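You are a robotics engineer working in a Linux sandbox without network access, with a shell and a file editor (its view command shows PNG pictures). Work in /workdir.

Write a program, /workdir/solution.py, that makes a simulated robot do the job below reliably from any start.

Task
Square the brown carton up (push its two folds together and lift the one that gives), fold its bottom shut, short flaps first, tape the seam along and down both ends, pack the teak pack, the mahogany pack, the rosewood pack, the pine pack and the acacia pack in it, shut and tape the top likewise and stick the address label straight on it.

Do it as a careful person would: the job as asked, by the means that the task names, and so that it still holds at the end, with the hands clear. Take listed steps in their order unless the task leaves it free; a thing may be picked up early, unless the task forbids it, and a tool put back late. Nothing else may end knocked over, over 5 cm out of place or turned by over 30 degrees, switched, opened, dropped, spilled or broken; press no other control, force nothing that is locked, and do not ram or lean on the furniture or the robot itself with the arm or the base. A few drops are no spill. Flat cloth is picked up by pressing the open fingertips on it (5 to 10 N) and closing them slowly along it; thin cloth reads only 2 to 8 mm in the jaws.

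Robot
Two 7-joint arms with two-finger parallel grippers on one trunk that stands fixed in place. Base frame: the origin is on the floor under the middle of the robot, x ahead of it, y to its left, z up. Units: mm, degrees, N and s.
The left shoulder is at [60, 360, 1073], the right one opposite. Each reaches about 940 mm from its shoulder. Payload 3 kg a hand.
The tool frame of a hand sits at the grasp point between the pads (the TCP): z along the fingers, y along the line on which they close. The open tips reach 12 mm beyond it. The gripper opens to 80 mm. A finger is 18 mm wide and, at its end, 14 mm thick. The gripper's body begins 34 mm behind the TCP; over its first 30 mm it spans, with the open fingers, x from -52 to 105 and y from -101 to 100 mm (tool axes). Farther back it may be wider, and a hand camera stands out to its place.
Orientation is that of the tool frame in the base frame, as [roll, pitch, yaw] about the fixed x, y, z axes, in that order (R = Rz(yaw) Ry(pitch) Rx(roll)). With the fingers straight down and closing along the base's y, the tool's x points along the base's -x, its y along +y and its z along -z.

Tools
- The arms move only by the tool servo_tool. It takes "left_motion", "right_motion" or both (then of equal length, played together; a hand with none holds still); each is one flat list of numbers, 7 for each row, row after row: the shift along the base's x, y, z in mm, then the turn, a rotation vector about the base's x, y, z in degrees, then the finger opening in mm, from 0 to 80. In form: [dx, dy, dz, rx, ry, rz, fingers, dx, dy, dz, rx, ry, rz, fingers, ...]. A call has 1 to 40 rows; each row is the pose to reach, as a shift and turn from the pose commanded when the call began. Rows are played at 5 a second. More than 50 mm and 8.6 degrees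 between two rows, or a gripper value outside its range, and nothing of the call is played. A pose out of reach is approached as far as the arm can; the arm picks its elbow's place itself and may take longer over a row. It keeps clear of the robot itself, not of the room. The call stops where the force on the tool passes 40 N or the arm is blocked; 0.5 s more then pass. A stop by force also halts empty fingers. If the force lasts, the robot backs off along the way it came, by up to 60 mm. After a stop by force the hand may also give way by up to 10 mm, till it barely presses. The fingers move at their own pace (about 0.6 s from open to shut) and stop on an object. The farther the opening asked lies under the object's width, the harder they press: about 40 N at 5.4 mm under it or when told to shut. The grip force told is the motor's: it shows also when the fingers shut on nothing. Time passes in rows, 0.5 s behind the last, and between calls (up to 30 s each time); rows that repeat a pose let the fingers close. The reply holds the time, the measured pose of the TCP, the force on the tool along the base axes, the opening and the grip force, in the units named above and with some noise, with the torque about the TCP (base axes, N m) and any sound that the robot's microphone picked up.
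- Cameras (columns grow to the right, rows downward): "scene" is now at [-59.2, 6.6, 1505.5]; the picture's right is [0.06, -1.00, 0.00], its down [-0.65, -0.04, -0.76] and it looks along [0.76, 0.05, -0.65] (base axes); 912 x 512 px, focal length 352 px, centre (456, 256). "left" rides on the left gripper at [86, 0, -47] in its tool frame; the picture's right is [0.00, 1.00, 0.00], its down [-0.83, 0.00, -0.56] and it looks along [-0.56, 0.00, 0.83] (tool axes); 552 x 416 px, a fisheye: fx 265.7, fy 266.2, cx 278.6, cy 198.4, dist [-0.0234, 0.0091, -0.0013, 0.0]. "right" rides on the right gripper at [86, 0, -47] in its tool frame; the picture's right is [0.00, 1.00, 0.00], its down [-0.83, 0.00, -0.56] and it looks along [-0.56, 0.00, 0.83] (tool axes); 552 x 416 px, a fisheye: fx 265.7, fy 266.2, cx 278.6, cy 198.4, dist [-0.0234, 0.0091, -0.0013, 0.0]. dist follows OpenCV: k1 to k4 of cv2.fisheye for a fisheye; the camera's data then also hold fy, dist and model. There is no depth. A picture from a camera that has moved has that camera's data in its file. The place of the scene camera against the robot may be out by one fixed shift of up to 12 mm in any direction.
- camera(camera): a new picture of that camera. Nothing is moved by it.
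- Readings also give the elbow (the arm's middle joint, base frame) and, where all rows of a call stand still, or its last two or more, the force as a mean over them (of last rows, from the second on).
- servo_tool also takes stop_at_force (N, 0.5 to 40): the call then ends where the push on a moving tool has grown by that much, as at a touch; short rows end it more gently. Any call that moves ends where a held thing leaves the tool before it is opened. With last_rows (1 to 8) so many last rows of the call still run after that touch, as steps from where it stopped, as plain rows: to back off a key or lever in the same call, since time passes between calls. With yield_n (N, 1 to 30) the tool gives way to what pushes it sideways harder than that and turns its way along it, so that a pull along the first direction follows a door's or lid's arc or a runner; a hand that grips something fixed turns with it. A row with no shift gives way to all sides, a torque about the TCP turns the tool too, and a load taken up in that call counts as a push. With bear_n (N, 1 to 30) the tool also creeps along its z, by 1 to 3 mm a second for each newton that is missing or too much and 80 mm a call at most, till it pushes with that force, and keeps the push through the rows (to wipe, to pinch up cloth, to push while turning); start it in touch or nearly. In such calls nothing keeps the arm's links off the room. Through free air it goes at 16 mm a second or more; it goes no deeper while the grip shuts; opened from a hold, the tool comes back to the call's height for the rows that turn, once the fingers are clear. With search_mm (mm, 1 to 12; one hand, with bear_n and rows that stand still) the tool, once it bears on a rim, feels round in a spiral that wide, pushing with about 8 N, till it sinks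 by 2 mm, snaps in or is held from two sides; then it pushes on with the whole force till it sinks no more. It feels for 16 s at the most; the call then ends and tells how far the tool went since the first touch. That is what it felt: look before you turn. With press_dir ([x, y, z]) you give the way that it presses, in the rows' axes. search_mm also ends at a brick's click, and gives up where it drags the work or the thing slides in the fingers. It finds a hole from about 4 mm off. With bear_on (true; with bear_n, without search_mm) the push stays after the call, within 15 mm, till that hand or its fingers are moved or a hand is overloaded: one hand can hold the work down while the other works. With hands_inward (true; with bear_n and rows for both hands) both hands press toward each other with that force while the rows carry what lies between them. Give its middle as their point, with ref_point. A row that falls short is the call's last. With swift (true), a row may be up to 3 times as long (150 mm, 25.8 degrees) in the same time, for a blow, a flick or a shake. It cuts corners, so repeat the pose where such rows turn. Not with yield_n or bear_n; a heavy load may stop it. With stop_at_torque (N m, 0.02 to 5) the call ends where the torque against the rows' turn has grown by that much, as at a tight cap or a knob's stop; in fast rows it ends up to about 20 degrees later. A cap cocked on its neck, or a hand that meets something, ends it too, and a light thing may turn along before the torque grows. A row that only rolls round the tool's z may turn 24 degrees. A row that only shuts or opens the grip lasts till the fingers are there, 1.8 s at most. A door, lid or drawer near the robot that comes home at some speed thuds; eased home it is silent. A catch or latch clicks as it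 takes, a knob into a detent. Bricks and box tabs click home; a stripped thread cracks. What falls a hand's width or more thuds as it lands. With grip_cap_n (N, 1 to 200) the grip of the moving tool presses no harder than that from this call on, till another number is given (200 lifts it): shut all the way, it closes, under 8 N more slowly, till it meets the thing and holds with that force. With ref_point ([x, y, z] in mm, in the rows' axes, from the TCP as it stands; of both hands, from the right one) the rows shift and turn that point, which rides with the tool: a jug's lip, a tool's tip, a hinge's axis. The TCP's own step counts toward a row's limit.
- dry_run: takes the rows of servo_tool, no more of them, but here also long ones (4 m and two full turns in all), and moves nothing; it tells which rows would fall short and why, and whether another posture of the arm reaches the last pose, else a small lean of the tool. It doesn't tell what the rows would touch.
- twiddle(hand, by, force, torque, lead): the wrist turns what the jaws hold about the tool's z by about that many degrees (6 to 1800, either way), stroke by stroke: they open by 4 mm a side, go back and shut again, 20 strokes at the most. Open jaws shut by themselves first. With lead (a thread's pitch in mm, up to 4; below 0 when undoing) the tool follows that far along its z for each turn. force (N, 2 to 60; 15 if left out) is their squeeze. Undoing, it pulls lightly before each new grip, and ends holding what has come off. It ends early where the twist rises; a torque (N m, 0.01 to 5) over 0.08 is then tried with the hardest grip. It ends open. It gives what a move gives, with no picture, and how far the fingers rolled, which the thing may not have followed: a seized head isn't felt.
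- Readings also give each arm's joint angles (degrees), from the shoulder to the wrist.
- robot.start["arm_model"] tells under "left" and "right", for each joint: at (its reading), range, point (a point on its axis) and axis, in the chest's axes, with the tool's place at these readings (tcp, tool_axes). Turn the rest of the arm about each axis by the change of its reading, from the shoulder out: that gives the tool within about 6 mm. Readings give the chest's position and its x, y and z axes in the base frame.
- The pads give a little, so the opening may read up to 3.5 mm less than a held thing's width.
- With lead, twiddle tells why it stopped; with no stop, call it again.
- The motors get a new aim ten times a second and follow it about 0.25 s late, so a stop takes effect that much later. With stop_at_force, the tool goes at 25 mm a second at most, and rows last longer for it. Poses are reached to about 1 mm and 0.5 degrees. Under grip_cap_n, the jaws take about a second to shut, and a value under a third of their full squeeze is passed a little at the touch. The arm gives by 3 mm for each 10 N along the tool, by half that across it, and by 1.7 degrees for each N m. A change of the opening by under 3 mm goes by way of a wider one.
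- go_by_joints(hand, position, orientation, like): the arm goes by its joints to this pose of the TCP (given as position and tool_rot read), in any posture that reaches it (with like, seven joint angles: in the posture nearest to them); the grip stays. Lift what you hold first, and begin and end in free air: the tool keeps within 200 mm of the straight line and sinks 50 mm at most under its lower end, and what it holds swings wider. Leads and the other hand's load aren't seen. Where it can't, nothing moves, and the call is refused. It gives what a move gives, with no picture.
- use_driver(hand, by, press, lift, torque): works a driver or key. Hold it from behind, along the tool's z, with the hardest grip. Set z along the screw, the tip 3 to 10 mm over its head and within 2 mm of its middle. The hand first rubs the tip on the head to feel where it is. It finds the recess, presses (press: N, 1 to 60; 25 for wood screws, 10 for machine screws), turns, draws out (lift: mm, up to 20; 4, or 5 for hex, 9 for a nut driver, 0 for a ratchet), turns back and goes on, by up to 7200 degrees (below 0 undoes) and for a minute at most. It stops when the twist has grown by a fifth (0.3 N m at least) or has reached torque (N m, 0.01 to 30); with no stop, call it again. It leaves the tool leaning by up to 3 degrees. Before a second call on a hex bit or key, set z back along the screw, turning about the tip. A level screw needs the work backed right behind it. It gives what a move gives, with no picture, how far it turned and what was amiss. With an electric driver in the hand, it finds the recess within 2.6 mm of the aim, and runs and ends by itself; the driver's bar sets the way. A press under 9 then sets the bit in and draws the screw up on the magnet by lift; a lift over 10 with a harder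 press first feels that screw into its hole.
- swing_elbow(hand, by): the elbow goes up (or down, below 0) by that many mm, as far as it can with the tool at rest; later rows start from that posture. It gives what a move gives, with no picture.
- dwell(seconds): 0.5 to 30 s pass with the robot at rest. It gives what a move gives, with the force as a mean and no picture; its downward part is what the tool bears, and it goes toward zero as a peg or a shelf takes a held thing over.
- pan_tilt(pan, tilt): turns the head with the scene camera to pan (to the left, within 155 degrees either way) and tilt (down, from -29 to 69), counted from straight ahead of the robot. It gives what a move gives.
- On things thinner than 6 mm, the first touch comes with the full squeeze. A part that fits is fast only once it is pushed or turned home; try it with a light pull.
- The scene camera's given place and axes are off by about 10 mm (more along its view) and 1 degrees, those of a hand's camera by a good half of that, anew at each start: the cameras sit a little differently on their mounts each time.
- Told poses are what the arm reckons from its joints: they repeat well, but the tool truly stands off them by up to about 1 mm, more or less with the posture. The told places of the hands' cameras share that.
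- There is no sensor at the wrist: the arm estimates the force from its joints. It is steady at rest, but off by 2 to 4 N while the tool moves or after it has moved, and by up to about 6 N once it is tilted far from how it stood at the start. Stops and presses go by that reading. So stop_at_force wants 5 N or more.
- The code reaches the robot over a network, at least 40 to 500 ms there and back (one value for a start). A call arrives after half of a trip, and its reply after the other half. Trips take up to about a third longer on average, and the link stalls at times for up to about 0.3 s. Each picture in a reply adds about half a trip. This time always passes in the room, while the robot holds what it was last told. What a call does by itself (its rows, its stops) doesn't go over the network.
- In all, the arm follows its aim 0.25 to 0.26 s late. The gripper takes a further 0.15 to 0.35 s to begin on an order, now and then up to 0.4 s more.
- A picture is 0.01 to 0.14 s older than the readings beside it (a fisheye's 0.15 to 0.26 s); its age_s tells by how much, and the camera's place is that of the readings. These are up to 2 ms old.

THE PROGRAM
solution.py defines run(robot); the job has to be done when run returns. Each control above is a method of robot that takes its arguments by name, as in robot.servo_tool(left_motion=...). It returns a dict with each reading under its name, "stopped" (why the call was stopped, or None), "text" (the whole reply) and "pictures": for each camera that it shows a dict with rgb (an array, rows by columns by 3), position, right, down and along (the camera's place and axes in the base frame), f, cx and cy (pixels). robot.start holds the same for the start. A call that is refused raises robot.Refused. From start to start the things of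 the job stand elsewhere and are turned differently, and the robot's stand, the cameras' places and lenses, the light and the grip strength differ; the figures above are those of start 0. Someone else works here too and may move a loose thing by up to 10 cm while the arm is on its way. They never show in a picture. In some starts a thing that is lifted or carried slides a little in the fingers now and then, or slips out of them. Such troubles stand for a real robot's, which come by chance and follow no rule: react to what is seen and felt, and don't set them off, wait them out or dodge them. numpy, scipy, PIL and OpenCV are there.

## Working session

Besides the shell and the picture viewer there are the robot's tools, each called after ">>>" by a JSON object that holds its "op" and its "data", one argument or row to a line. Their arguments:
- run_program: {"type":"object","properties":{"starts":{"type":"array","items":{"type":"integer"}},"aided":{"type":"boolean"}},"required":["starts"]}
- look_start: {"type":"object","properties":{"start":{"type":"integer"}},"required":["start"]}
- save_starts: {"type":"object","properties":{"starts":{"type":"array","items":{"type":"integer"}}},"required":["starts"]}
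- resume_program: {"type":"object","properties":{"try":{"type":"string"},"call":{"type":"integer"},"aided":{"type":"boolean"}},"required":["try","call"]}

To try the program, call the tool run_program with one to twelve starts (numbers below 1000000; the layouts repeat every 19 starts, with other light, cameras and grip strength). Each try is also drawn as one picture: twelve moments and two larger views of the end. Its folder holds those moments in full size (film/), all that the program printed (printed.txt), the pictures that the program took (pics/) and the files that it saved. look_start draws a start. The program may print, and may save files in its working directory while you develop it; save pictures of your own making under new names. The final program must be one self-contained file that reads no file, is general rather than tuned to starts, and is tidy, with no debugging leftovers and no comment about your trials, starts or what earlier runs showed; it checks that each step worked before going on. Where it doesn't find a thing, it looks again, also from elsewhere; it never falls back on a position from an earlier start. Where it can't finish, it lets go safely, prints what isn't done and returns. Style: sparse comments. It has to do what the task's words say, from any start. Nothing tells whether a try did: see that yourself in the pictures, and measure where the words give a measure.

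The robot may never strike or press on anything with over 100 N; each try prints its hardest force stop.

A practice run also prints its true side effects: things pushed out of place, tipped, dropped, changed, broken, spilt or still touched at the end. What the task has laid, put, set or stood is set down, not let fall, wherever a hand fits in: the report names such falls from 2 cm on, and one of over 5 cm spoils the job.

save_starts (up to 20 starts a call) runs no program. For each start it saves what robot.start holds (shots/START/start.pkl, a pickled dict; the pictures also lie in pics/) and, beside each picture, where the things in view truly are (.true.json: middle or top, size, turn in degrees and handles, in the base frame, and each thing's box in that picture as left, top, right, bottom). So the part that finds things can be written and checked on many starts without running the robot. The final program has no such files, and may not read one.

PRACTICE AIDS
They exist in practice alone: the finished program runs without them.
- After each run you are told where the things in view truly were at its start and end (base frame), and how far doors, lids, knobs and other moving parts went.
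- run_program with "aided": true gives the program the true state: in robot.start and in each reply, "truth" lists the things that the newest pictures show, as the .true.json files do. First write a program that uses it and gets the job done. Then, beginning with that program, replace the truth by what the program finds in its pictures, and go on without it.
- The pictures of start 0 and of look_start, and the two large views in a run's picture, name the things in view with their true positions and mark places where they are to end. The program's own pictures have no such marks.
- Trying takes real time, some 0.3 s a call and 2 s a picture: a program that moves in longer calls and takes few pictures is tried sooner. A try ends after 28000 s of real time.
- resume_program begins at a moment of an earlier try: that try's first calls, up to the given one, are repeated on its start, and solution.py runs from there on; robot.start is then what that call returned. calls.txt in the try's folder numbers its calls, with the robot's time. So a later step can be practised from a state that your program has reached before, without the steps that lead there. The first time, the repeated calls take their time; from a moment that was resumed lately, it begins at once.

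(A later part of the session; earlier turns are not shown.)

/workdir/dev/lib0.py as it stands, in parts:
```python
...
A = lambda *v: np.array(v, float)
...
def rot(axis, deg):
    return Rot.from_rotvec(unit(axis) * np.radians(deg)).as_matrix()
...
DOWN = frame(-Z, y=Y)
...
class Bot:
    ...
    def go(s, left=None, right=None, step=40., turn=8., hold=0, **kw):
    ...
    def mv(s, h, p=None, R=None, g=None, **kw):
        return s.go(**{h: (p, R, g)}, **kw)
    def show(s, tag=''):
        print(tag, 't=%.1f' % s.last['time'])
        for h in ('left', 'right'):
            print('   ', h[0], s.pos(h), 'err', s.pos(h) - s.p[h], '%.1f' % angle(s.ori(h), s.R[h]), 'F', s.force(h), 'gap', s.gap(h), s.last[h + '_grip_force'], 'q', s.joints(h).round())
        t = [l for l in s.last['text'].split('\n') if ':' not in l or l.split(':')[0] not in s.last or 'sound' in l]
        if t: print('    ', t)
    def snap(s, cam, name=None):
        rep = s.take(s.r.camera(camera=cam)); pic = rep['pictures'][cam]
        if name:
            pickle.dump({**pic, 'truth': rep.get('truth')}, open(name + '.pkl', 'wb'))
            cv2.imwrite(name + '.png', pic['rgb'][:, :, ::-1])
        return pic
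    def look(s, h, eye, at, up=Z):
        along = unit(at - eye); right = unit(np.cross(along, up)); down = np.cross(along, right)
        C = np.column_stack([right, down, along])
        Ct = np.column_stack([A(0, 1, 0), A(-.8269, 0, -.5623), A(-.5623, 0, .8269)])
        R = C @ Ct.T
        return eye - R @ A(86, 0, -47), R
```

View /workdir/pics/m.png

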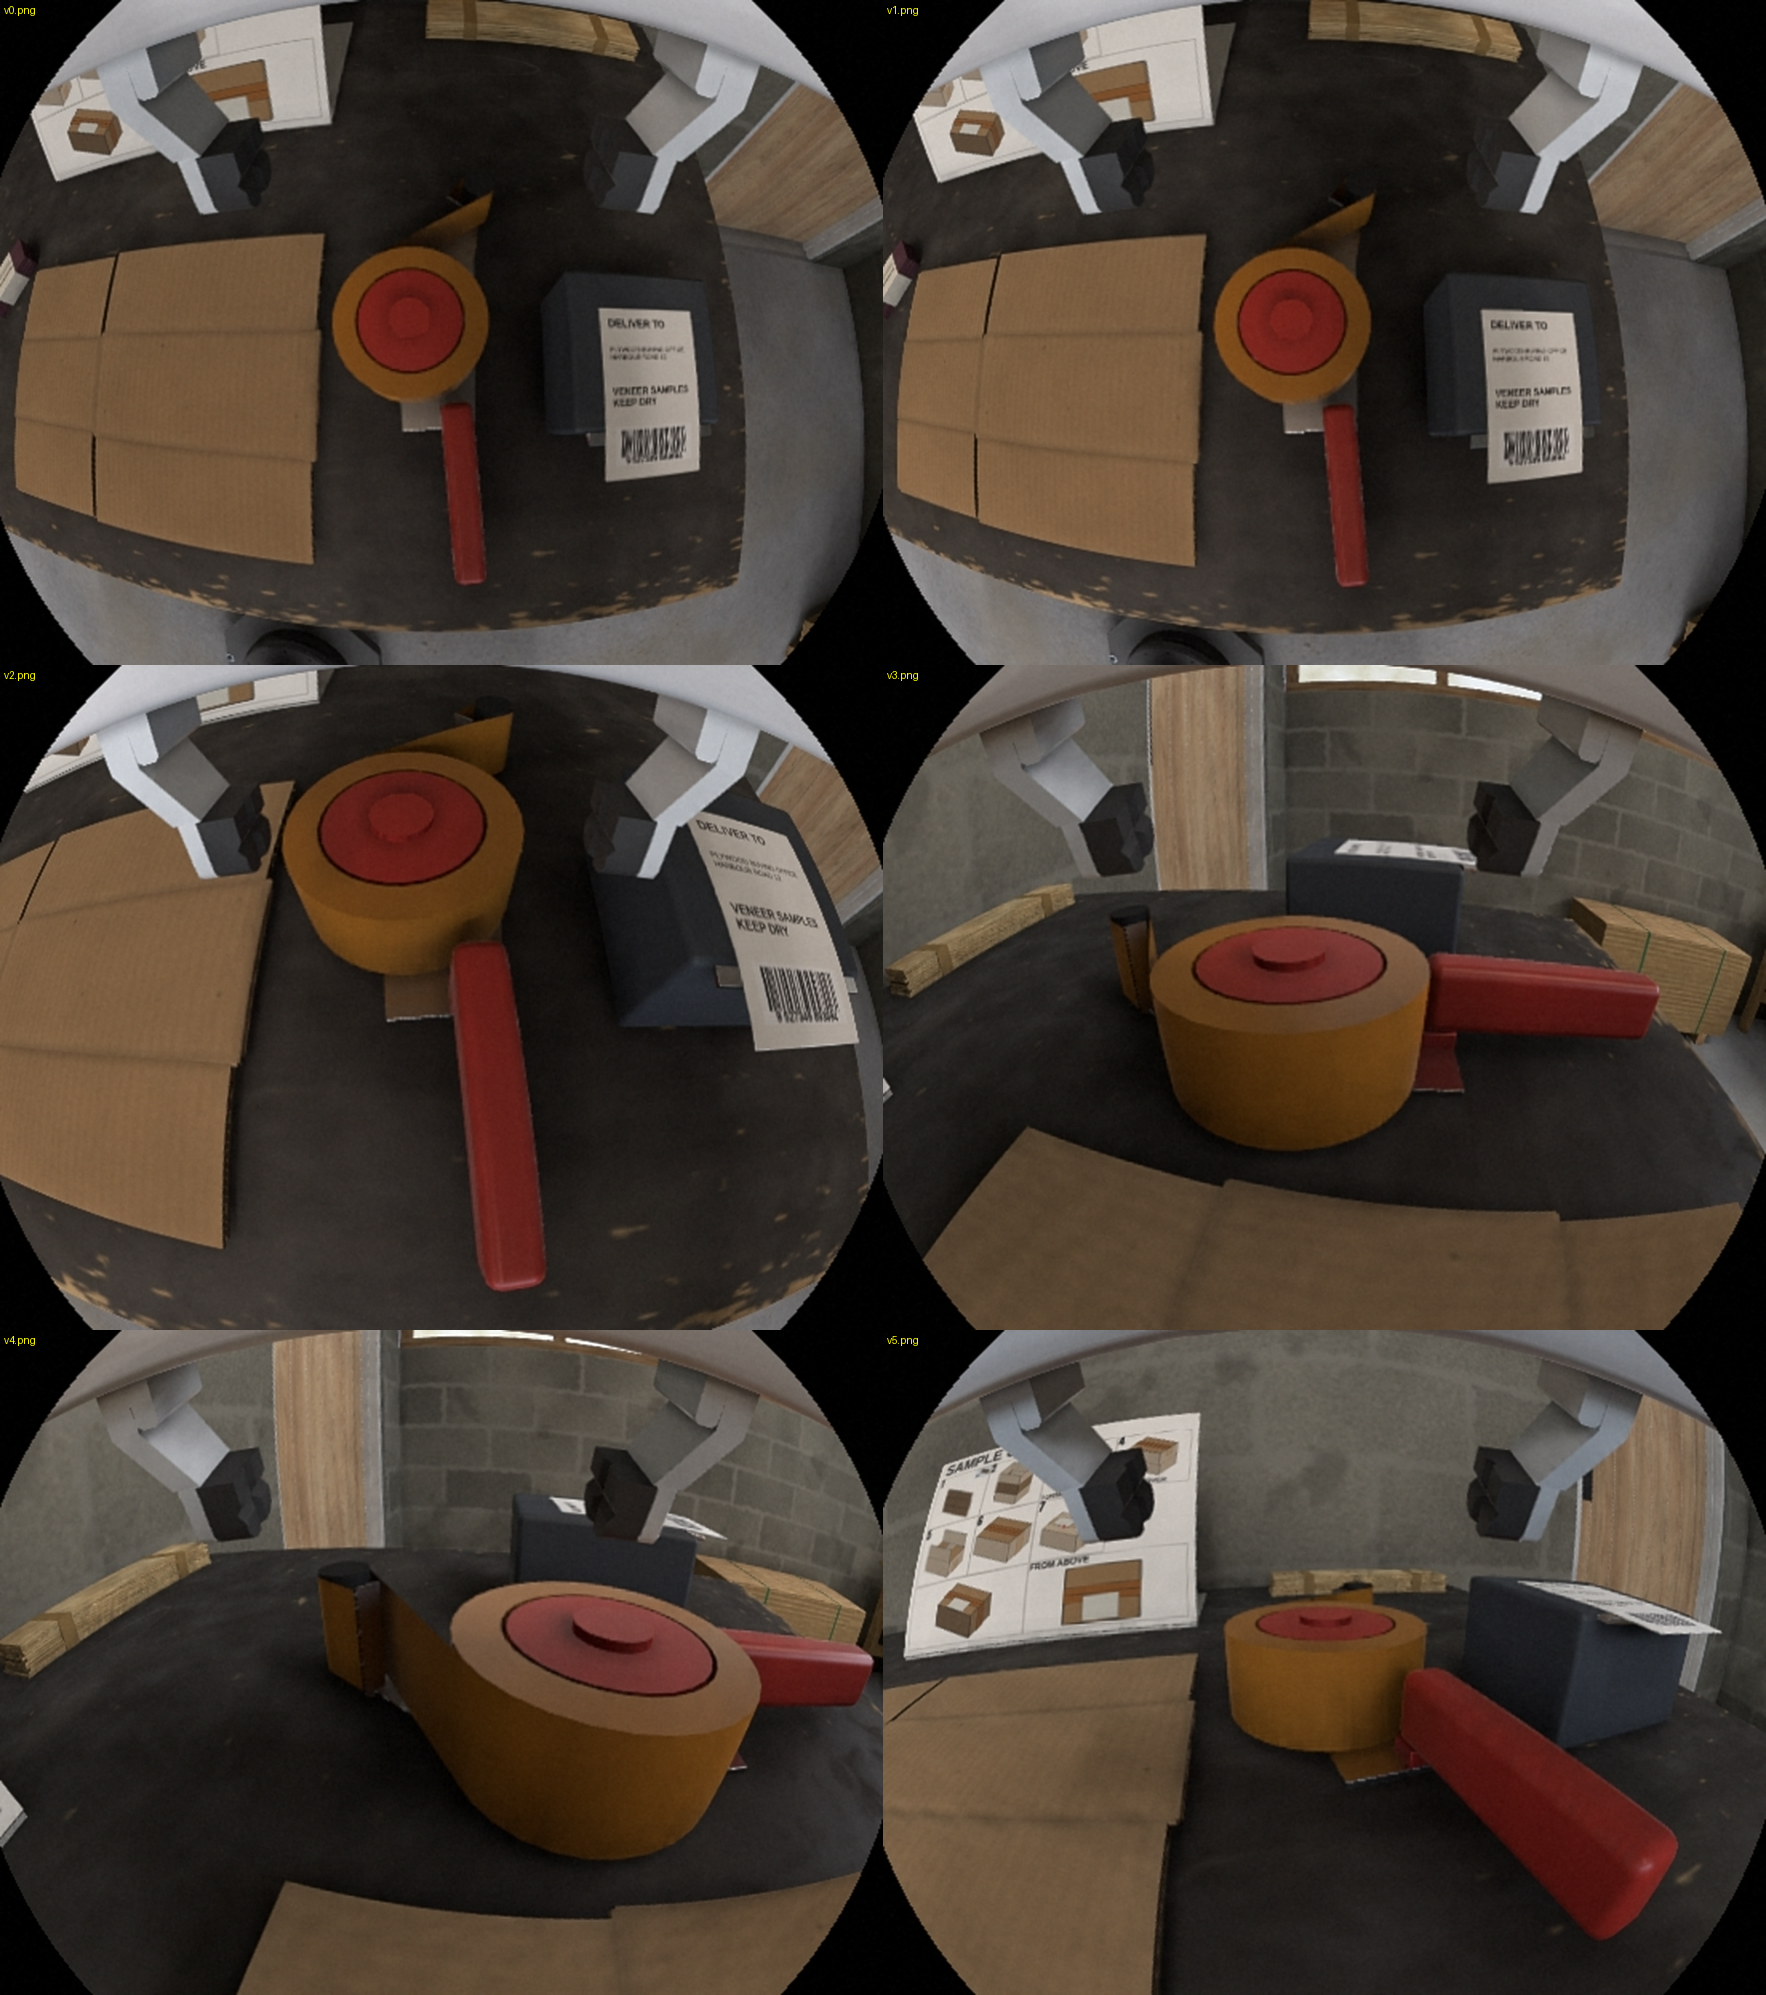

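View /workdir/pics/m2.png

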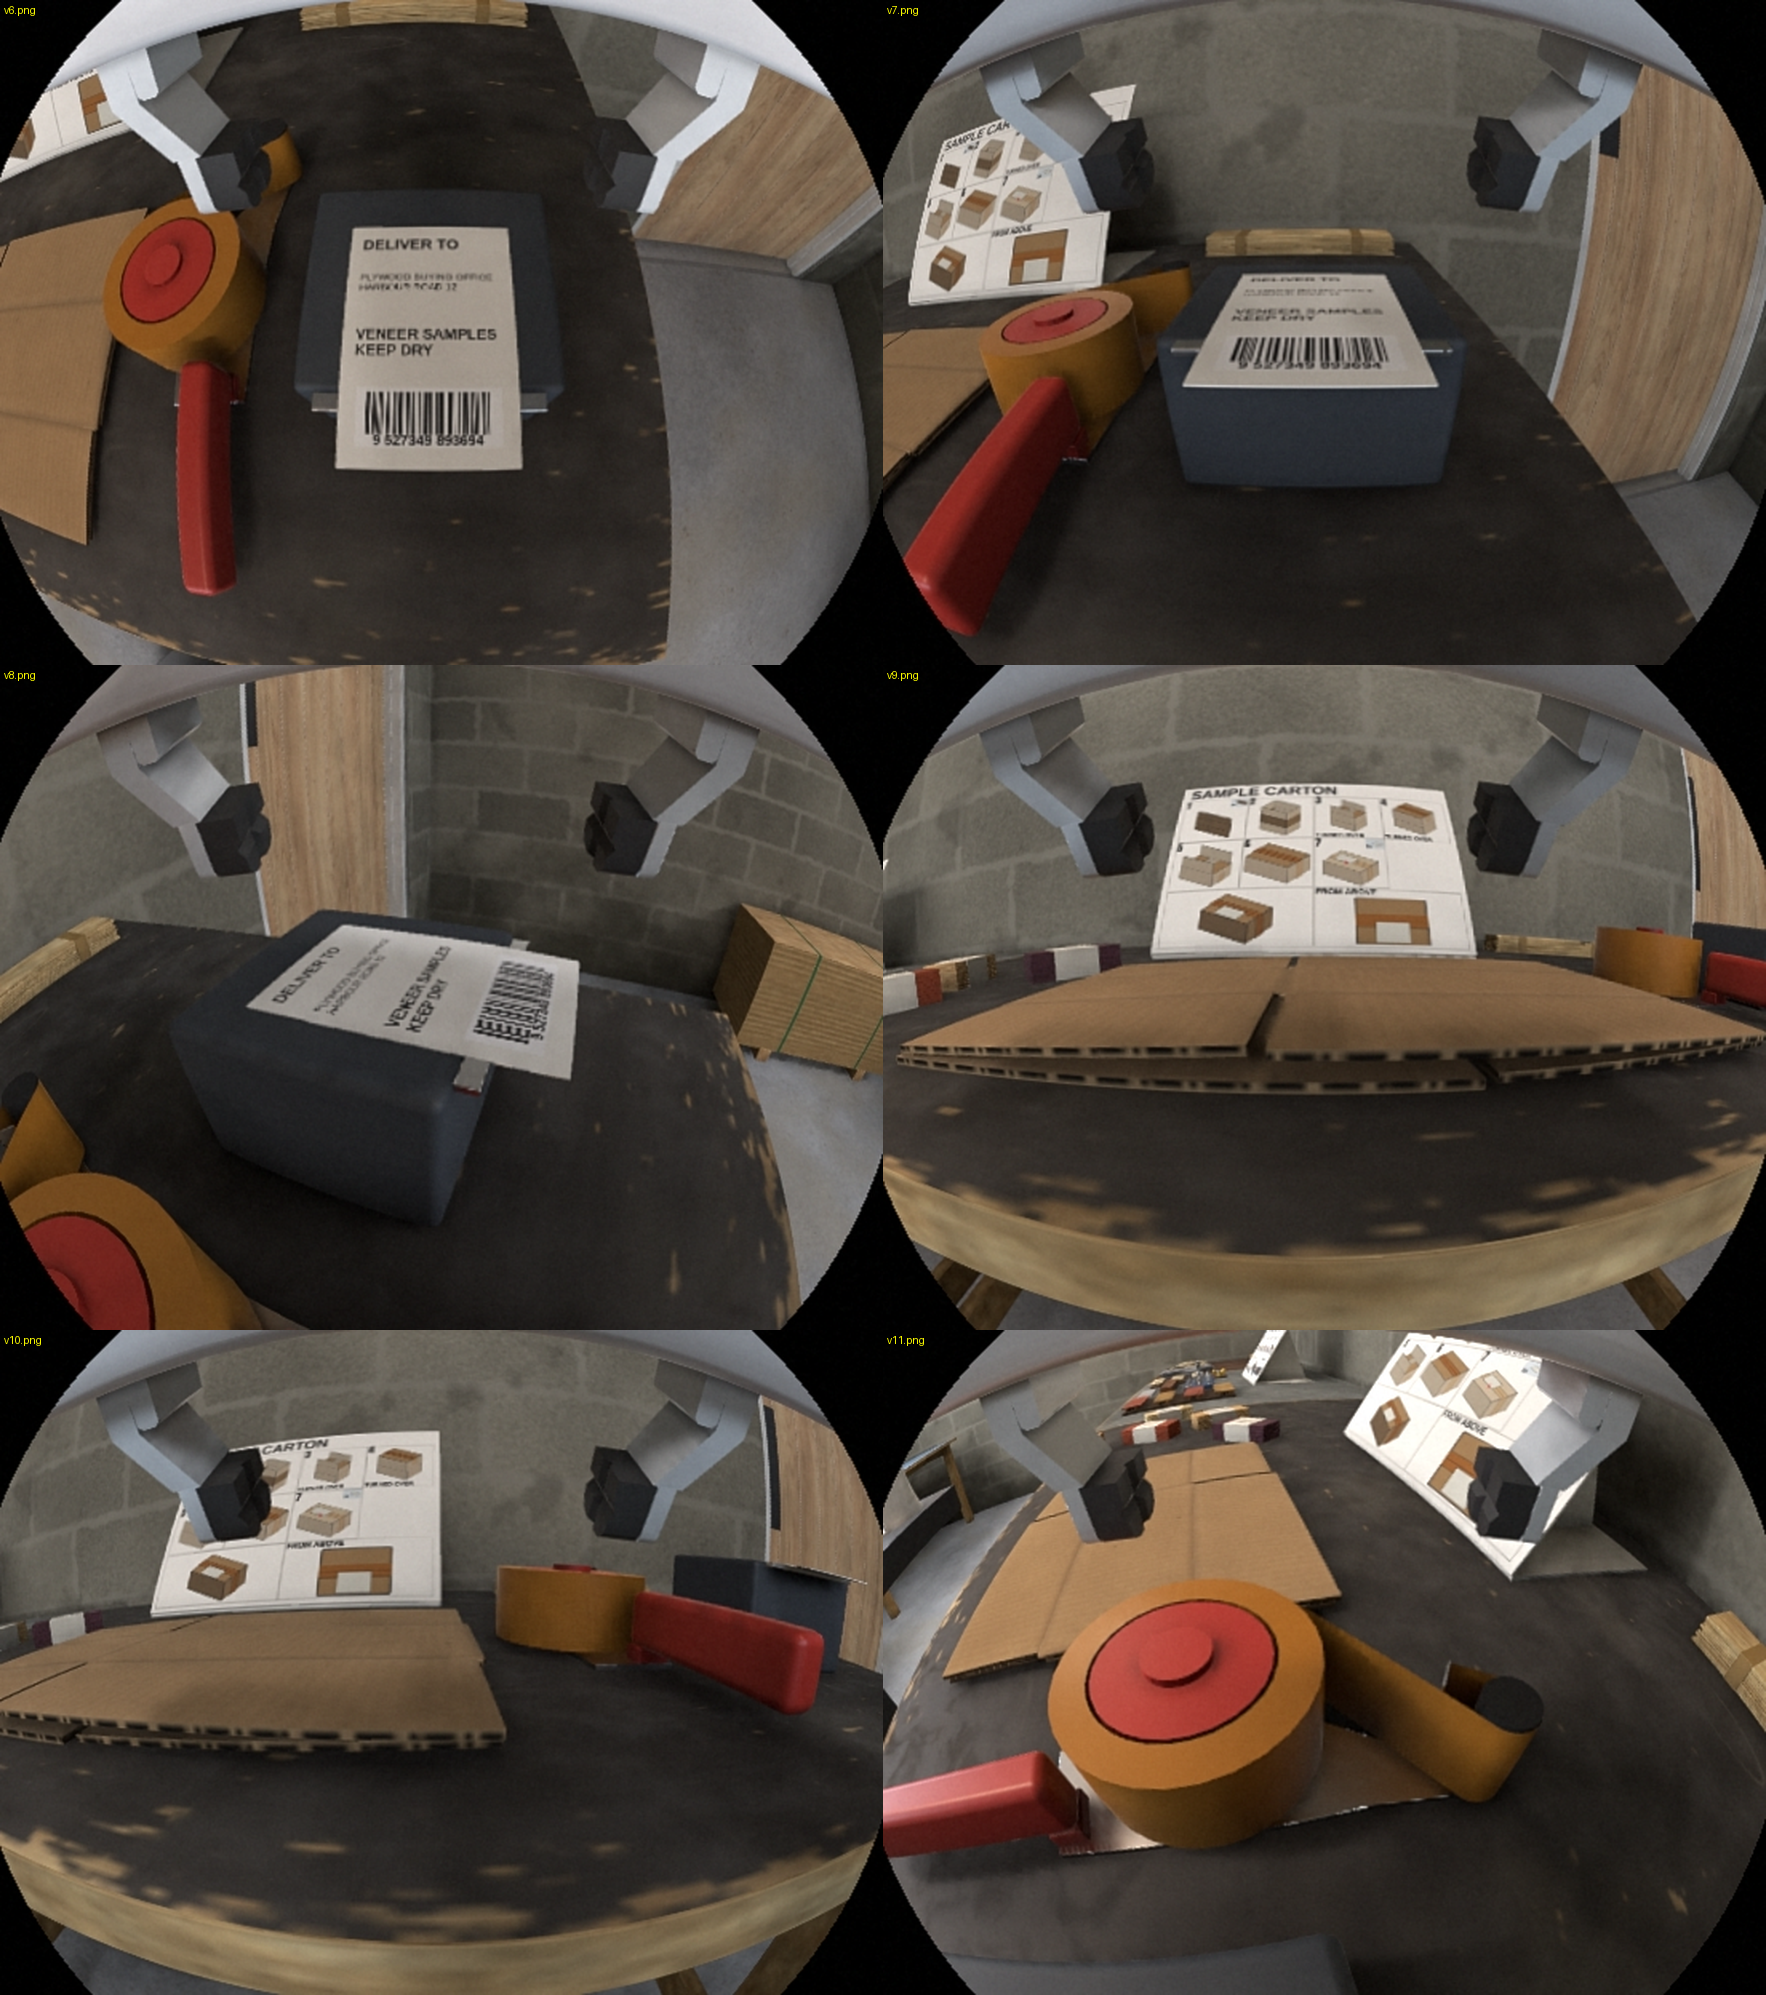

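```bash
cd /workdir/dev && cat >> lib0.py <<'EOF'

class Cam:
    def __init__(s, pic):
        s.rgb = pic['rgb']; s.o = np.array(pic['position'], float)
        s.R = np.column_stack([pic['right'], pic['down'], pic['along']])
        s.f = A(pic['f'], pic.get('fy', pic['f'])); s.c = A(pic['cx'], pic['cy'])
        s.k = np.array(pic['dist']) if pic.get('model') == 'fisheye' else None
    def bend(s, t):
        return t * (1 + sum(k * t ** (2 * i + 2) for i, k in enumerate(s.k)))
    def px(s, P):
        q = (np.asarray(P, float) - s.o) @ s.R
        if s.k is None: return q[..., :2] / np.maximum(q[..., 2:], 1e-6) * s.f + s.c
        r = np.linalg.norm(q[..., :2], axis=-1, keepdims=True) + 1e-9
        return q[..., :2] / r * s.bend(np.arctan2(r, q[..., 2:])) * s.f + s.c
    def ray(s, uv):
        m = (np.asarray(uv, float) - s.c) / s.f
        r = np.linalg.norm(m, axis=-1, keepdims=True) + 1e-9
        if s.k is None: t = np.arctan(r)
        else:
            t = r.copy()
            for _ in range(8): t += r - s.bend(t)
        return np.concatenate([m / r * np.sin(t), np.cos(t)], -1) @ s.R.T
    def on(s, uv, p, n=Z):
        d = s.ray(uv); return s.o + d * (((p - s.o) @ n) / (d @ n))[..., None]
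    def flat(s, o, u, v, ur, vr, res=1.):
        a, b = np.meshgrid(np.arange(ur[0], ur[1], res), np.arange(vr[0], vr[1], res))
        m = s.px(o + a[..., None] * u + b[..., None] * v).astype(np.float32)
        return cv2.remap(s.rgb, m[..., 0], m[..., 1], cv2.INTER_LINEAR)
EOF
cat > tools.py <<'EOF'
import sys; sys.path.insert(0,'/workdir/dev')
from lib0 import *
def load(f):
    if f.endswith('.pkl'): d=pickle.load(open(f,'rb'))
    else:
        d=json.load(open(f[:-4]+'.json')); d['rgb']=cv2.imread(f)[:,:,::-1].copy()
    c=Cam(d); c.truth=d.get('truth'); return c
def grid(cam,o,u,v,ur,vr,res=.5,step=20,gamma=1):
    im=cam.flat(o,u,v,ur,vr,res).copy()
    im=(255*(im/255.)**gamma).astype(np.uint8)
    ov=im.copy()
    for a in range(int(np.ceil(ur[0]/step))*step,int(ur[1]),step):
        x=int(round((a-ur[0])/res)); cv2.line(ov,(x,0),(x,im.shape[0]),(0,255,255),1)
    for b in range(int(np.ceil(vr[0]/step))*step,int(vr[1]),step):
        y=int(round((b-vr[0])/res)); cv2.line(ov,(0,y),(im.shape[1],y),(0,255,255),1)
    im=cv2.addWeighted(im,.75,ov,.25,0)
    for a in range(int(np.ceil(ur[0]/step))*step,int(ur[1]),step):
        x=int(round((a-ur[0])/res)); cv2.putText(im,str(a),(x-10,10),0,.33,(255,255,0),1)
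    for b in range(int(np.ceil(vr[0]/step))*step,int(vr[1]),step):
        y=int(round((b-vr[0])/res)); cv2.putText(im,str(b),(0,y+3),0,.33,(255,255,0),1)
    return im
def save(ims,cols=None,f='/workdir/pics/m.png'):
    if not isinstance(ims,list): ims=[ims]
    cols=cols or len(ims); h=max(i.shape[0] for i in ims); w=max(i.shape[1] for i in ims)
    W=np.zeros((h*((len(ims)+cols-1)//cols),w*cols,3),np.uint8)
    for k,i in enumerate(ims): W[(k//cols)*h:(k//cols)*h+i.shape[0],(k%cols)*w:(k%cols)*w+i.shape[1]]=i
    cv2.imwrite(f,W[:,:,::-1])
EOF
cat > /tmp/a.py <<'EOF'
from tools import *
R='/workdir/runs/004_start6/'
u=rot(Z,5)@X; v=rot(Z,5)@Y
o=A(744,-363,0)
save([grid(load(R+'v0.pkl'),o+Z*793,u,-v,(-170,170),(-80,80),.4,gamma=.6),grid(load(R+'v11.pkl'),o+Z*793,u,-v,(-170,170),(-80,80),.4,gamma=.6),grid(load(R+'v0.pkl'),o+Z*784,u,-v,(-170,170),(-80,80),.4,gamma=.6),grid(load(R+'v4.pkl'),o+Z*793,u,-v,(-170,170),(-80,80),.4,gamma=.6)],2)
EOF
PYTHONPATH=. python3 /tmp/a.py
```

```text
Traceback (most recent call last):
  File "/tmp/a.py", line 1, in <module>
    from tools import *
  File "/workdir/dev/tools.py", line 2, in <module>
    from lib0 import *
  File "/workdir/dev/lib0.py", line 1, in <module>
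    import numpy as np, cv2, pickle, json
ModuleNotFoundError: No module named 'cv2'
```

View /workdir/pics/m.png

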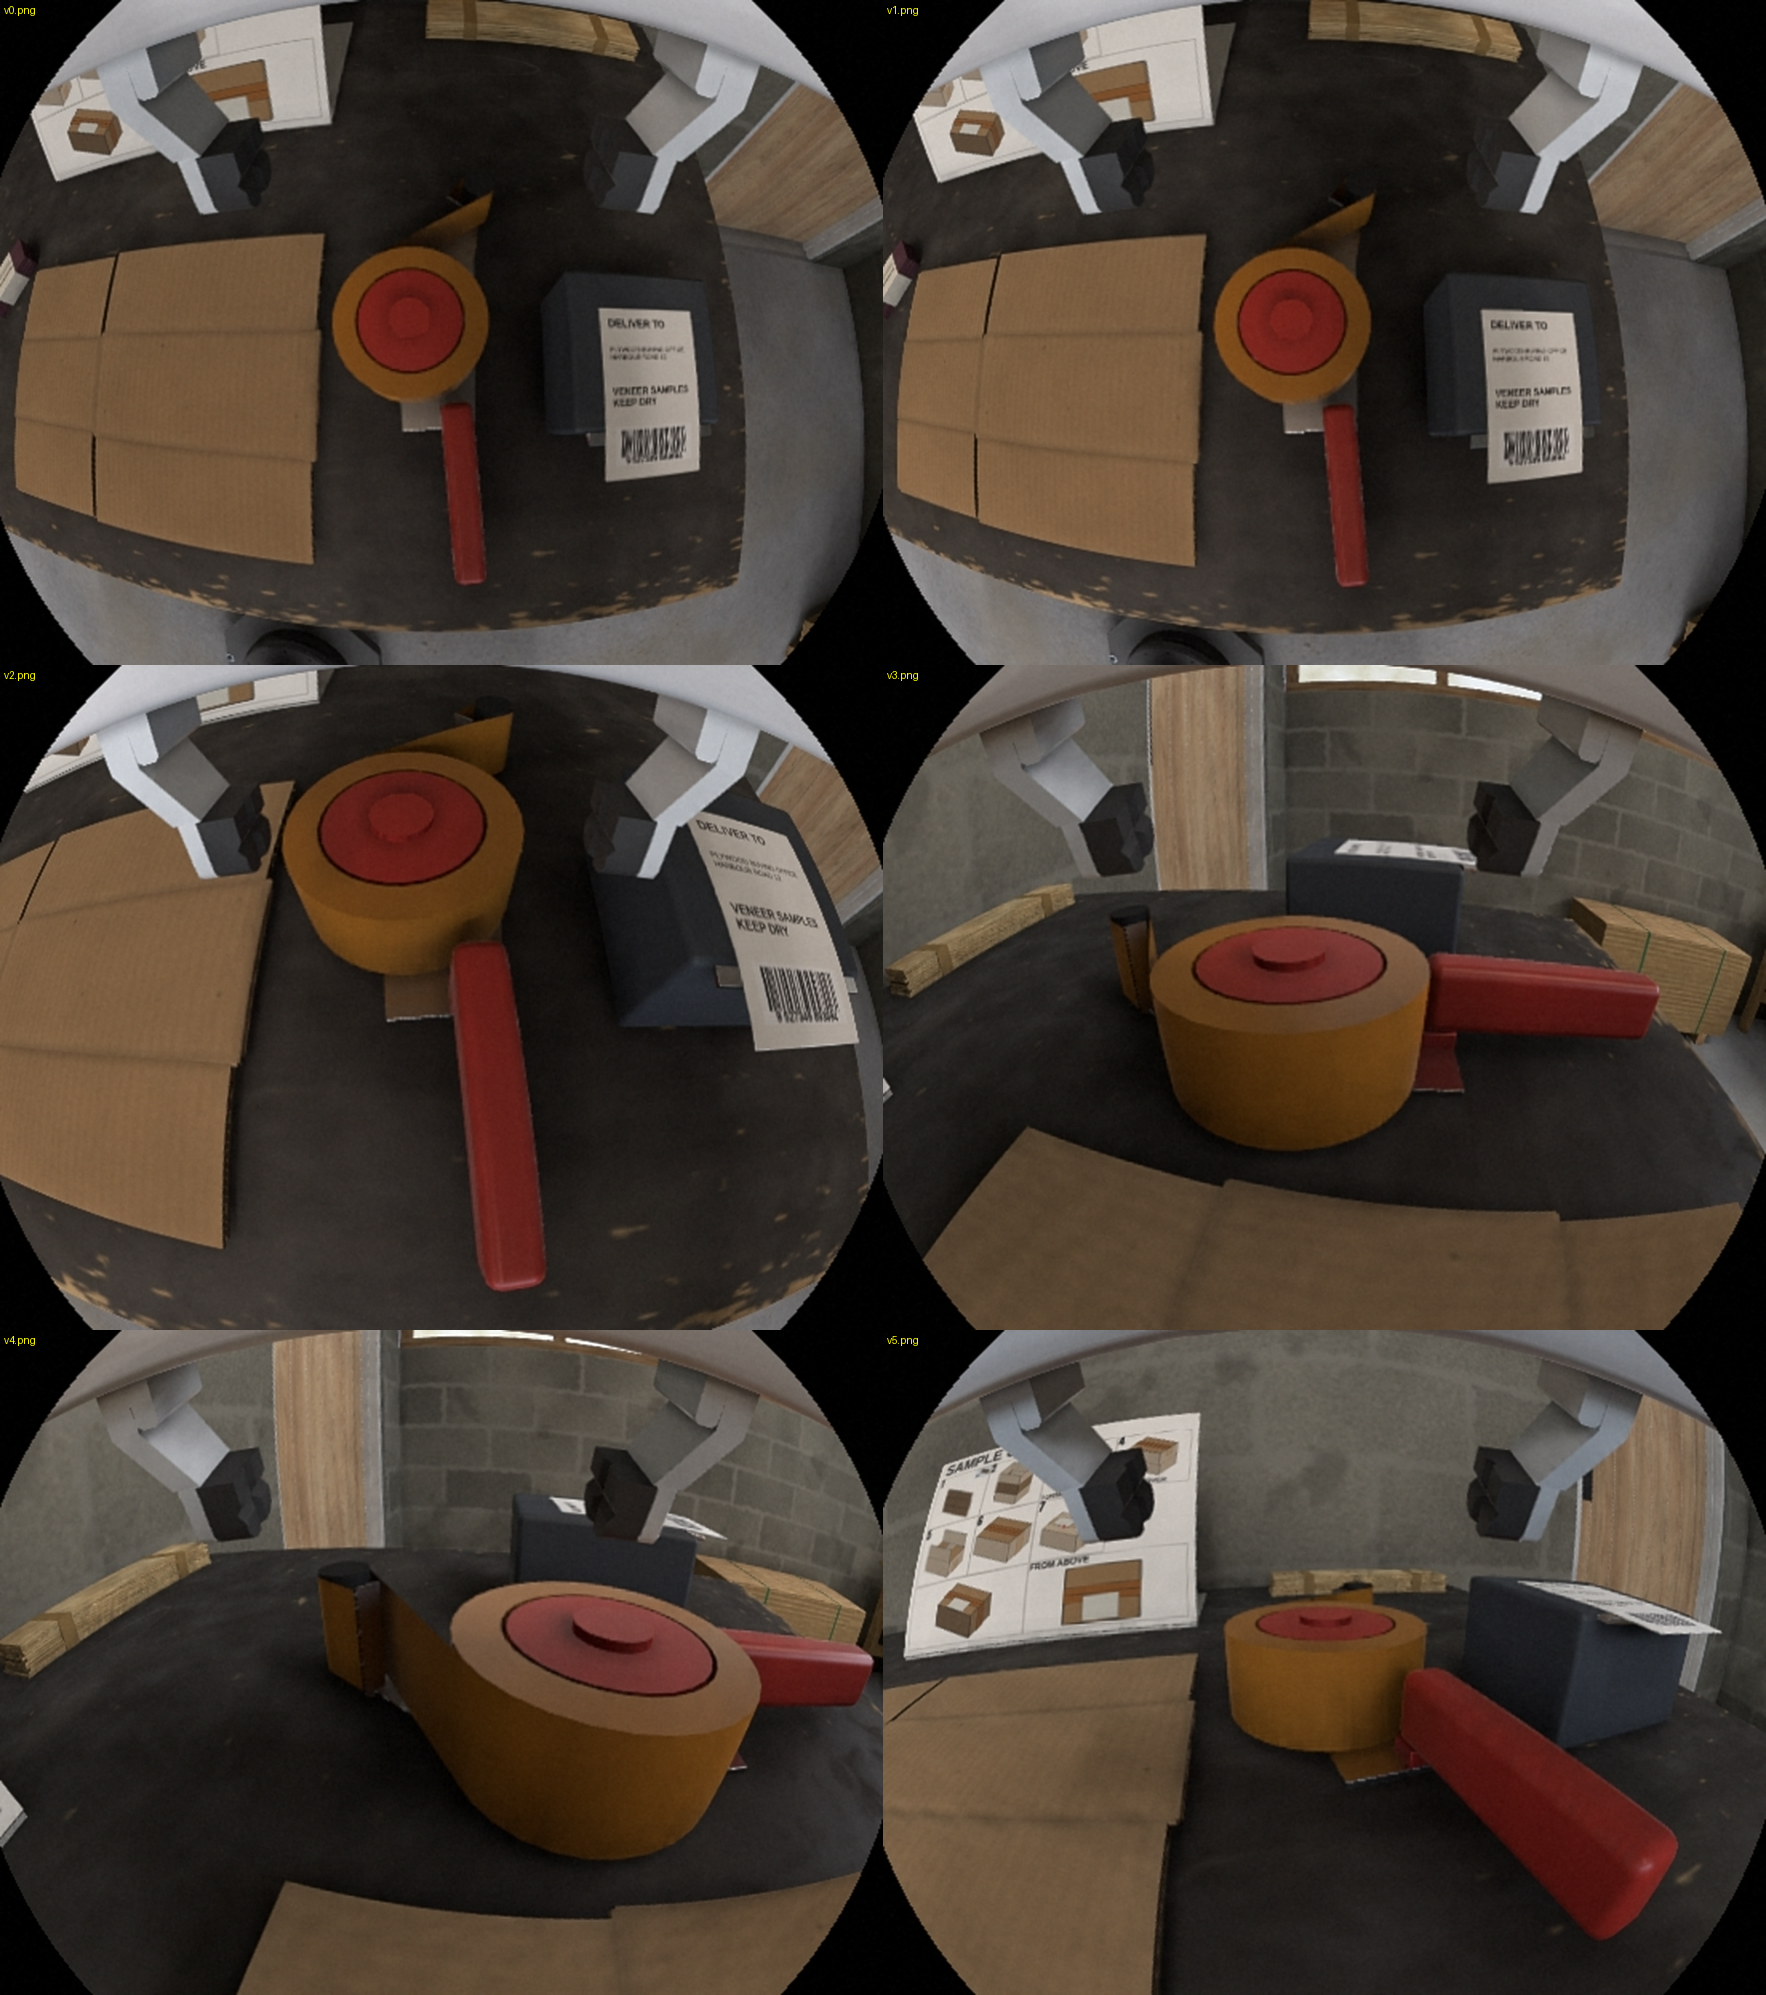

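```bash
cd /workdir/dev && rm ../pics/m.png; python3 - < /tmp/a.py
```

```text
(no output)
```

View /workdir/pics/m.png

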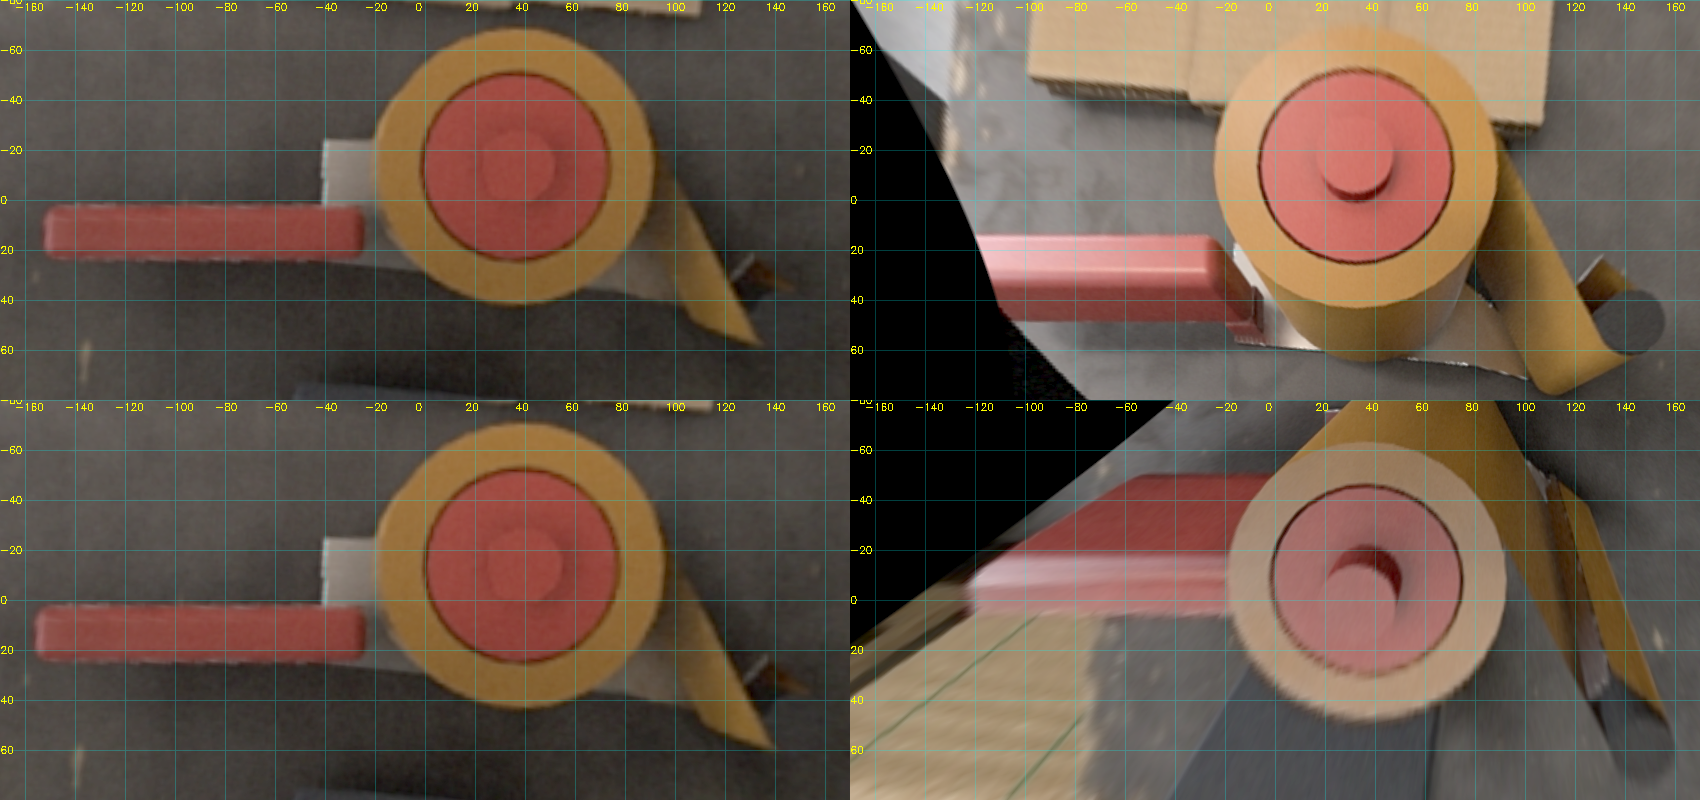

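```bash
cd /workdir/dev && cat >> lib0.py <<'EOF'

def tell(rep):
    out = []
    for t in rep.get('truth') or []:
        n = t['name'].replace('brown carton', 'C')
        if 'now' in t: out.append('%s %.0f' % (n[2:].replace(' flap', '').replace('bottom', 'B').replace('top', 'T'), t['now']))
        elif n == 'C': out.append('C %s yaw %s tilt %s' % (t['centre'], t['yaw'], t['tilt']))
        elif n == 'C inside': out.append('in %s %s' % (t['top'], t['yaw']))
        elif 'gun' in n: out.append('gun %s %s %s' % (t['centre'], t['yaw'], t['tilt']))
    print('    T:', '; '.join(sorted(out)))
EOF
cat > e2.py <<'EOF'
def run(robot):
    b = Bot(robot)
    P=A(550,-50,1000)
    p,R=b.look('left',A(550,220,1040),A(550,-50,1040),up=-Z)
    b.go(left=(p,R), right=(P,DOWN,80)); b.show(); b.snap('left','h0')
    b.mv('right',P,rot(Z,90)@DOWN,0);  b.show(); b.snap('left','h1')
    b.mv('right',P,rot(Z,-90)@DOWN,80);  b.show(); b.snap('left','h2')
    p,R=b.look('left',A(550,90,1000),A(550,-50,1010),up=-Z)
    b.go(left=(p+A(0,60,0),R)); b.snap('left','h3')
    b.mv('right',P,rot(Z,-90)@DOWN,0,hold=3);  b.show(); b.snap('left','h4'); b.snap('right','h5')
EOF
cat lib0.py e2.py > ../solution.py
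```

```text
(no output)
```

>>> {"op": "run_program", "data": {
  "starts": [6]
}}

```text
start 6: the program ran to its end; ended at 16 s after 11 calls; force stops 0; side effects: none; picture: runs/005_start6/film.png
truly, at the start (base frame, mm): brown carton middle [730.0, 15.0, 742.0], turned -90.0 degrees; teak pack middle [581.0, 299.0, 754.0], turned 86.0 degrees; brown carton inside top [685.0, 15.0, 828.0], turned -90.0 degrees; mahogany pack middle [701.0, 301.0, 754.0], turned -25.0 degrees; rosewood pack middle [857.0, 191.0, 754.0], turned 138.0 degrees; pine pack middle [723.0, 445.0, 754.0], turned -167.0 degrees; acacia pack middle [824.0, 328.0, 754.0], turned 15.0 degrees; address label middle [725.0, -515.0, 815.0], turned -90.0 degrees; brown carton back bottom flap middle [636.0, -155.0, 752.0], turned to 0.0 degrees (shut 90.0, open 0.0); brown carton right bottom flap middle [640.0, -190.0, 745.0], turned to -0.0 degrees (shut 90.0, open 0.0); brown carton back wall middle [730.0, -155.0, 752.0], turned to 178.0 degrees (shut 90.0, open 0.0); brown carton front bottom flap middle [636.0, 15.0, 742.0], turned to 0.0 degrees (shut 90.0, open 0.0); brown carton left bottom flap middle [640.0, 50.0, 749.0], turned to 0.0 degrees (shut 90.0, open 0.0); brown carton back top flap middle [824.0, -155.0, 752.0], turned to 0.0 degrees (shut 90.0, open 0.0); brown carton left wall middle [730.0, 50.0, 749.0], turned to 2.0 degrees (shut 90.0, open 0.0); red tape gun middle [744.0, -363.0, 769.0], turned 5.0 degrees
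truly, at the end (base frame, mm): brown carton middle [730.0, 15.0, 742.0], turned -90.0 degrees; teak pack middle [581.0, 299.0, 754.0], turned 86.0 degrees; brown carton inside top [685.0, 15.0, 828.0], turned -90.0 degrees; mahogany pack middle [701.0, 301.0, 754.0], turned -25.0 degrees; rosewood pack middle [857.0, 191.0, 754.0], turned 138.0 degrees; pine pack middle [723.0, 445.0, 754.0], turned -167.0 degrees; acacia pack middle [824.0, 328.0, 754.0], turned 15.0 degrees; address label middle [725.0, -515.0, 815.0], turned -90.0 degrees; brown carton front bottom flap middle [636.0, 15.0, 742.0], turned to 0.0 degrees (shut 90.0, open 0.0); brown carton back bottom flap middle [636.0, -155.0, 752.0], turned to 0.0 degrees (shut 90.0, open 0.0); brown carton left bottom flap middle [640.0, 50.0, 749.0], turned to 0.0 degrees (shut 90.0, open 0.0); brown carton right bottom flap middle [640.0, -190.0, 745.0], turned to -0.0 degrees (shut 90.0, open 0.0); brown carton back wall middle [730.0, -155.0, 752.0], turned to 178.0 degrees (shut 90.0, open 0.0); brown carton left wall middle [730.0, 50.0, 749.0], turned to 2.0 degrees (shut 90.0, open 0.0); brown carton front top flap middle [824.0, 15.0, 742.0], turned to 0.0 degrees (shut 90.0, open 0.0); brown carton left top flap middle [820.0, 50.0, 749.0], turned to 0.0 degrees (shut 90.0, open 0.0)
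truly, parts that move: brown carton back bottom flap turns from 90 (shut) to 0 (open) degrees: 0 at the start, 0 to 0 on the way, 0 at the end; brown carton right bottom flap turns from 90 (shut) to 0 (open) degrees: -0 at the start, -0 to -0 on the way, -0 at the end; brown carton back wall turns from 90 (shut) to 0 (open) degrees: 178 at the start, 178 to 178 on the way, 178 at the end; brown carton front bottom flap turns from 90 (shut) to 0 (open) degrees: 0 at the start, 0 to 0 on the way, 0 at the end; brown carton left bottom flap turns from 90 (shut) to 0 (open) degrees: 0 at the start, 0 to 0 on the way, 0 at the end; brown carton back top flap turns from 90 (shut) to 0 (open) degrees: 0 at the start, 0 to 0 on the way, 0 at the end; brown carton left wall turns from 90 (shut) to 0 (open) degrees: 2 at the start, 2 to 2 on the way, 2 at the end; brown carton front top flap turns from 90 (shut) to 0 (open) degrees: 0 at the start, 0 to 0 on the way, 0 at the end
 t=3.4
    l [ 550.   132.4 1085. ] err [ 0.  -0.4  0.3] 0.2 F [-1.3  0.9 -0.8] gap 80.0 0.0 q [  42.   -5.  -31.  130.   64.   61. -116.]
    r [ 550.2  -50.3 1000. ] err [ 0.2 -0.3  0. ] 0.0 F [ 2.1 -2.3 -0.2] gap 80.0 0.0 q [ 23.  10.  10. 117.  -2.  53.  34.]
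 t=6.6
    l [ 549.8  132.9 1084.9] err [-0.2  0.1  0.2] 0.1 F [-1.2  0.  -0.3] gap 80.0 0.1 q [  42.   -5.  -31.  130.   64.   61. -116.]
    r [ 550.   -49.8 1000.1] err [0.  0.2 0.1] 0.2 F [ 2.7 -0.2 -1.1] gap 0.0 16.3 q [ 16.  10.  17. 117.  -4.  54. -55.]
 t=12.3
    l [ 549.9  132.7 1084.9] err [-0.1 -0.1  0.2] 0.1 F [-0.9  0.3 -0.4] gap 80.0 0.0 q [  42.   -5.  -31.  130.   64.   61. -116.]
    r [549.4 -50.4 999.9] err [-0.6 -0.4 -0.1] 0.3 F [ 2.1 -0.4 -0.5] gap 80.0 0.1 q [ 55.  10. -23. 117.   5.  53. 119.]
 t=15.9
    l [ 550.    66.3 1050.8] err [0.  0.1 0. ] 0.3 F [-0.5 -0.9  0.1] gap 80.0 0.1 q [  45.    2.  -27.  129.   77.   58. -123.]
    r [549.3 -50.1 999.9] err [-0.7 -0.1 -0.1] 0.1 F [ 2.4 -1.9 -0.6] gap 0.0 16.9 q [ 55.  10. -23. 117.   5.  53. 119.]
```

```bash
cd /workdir/dev; python3 - <<'EOF'
from tools import *
import glob
R=sorted(glob.glob('/workdir/runs/*'))[-1]+'/'
P=A(550,-50,1000)
save([grid(load(R+'h0.pkl'),P,-X,-Z,(-130,150),(-260,30),.6),grid(load(R+'h2.pkl'),P,-X,-Z,(-130,150),(-260,30),.6),grid(load(R+'h1.pkl'),P,-X,-Z,(-130,150),(-260,30),.6),grid(load(R+'h3.pkl'),P,-X,-Z,(-70,70),(-110,30),.3,10),grid(load(R+'h4.pkl'),P,-X,-Z,(-70,70),(-110,30),.3,10),load(R+'h5.pkl').rgb[:,40:500]],3)
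EOF
```

```text
(no output)
```

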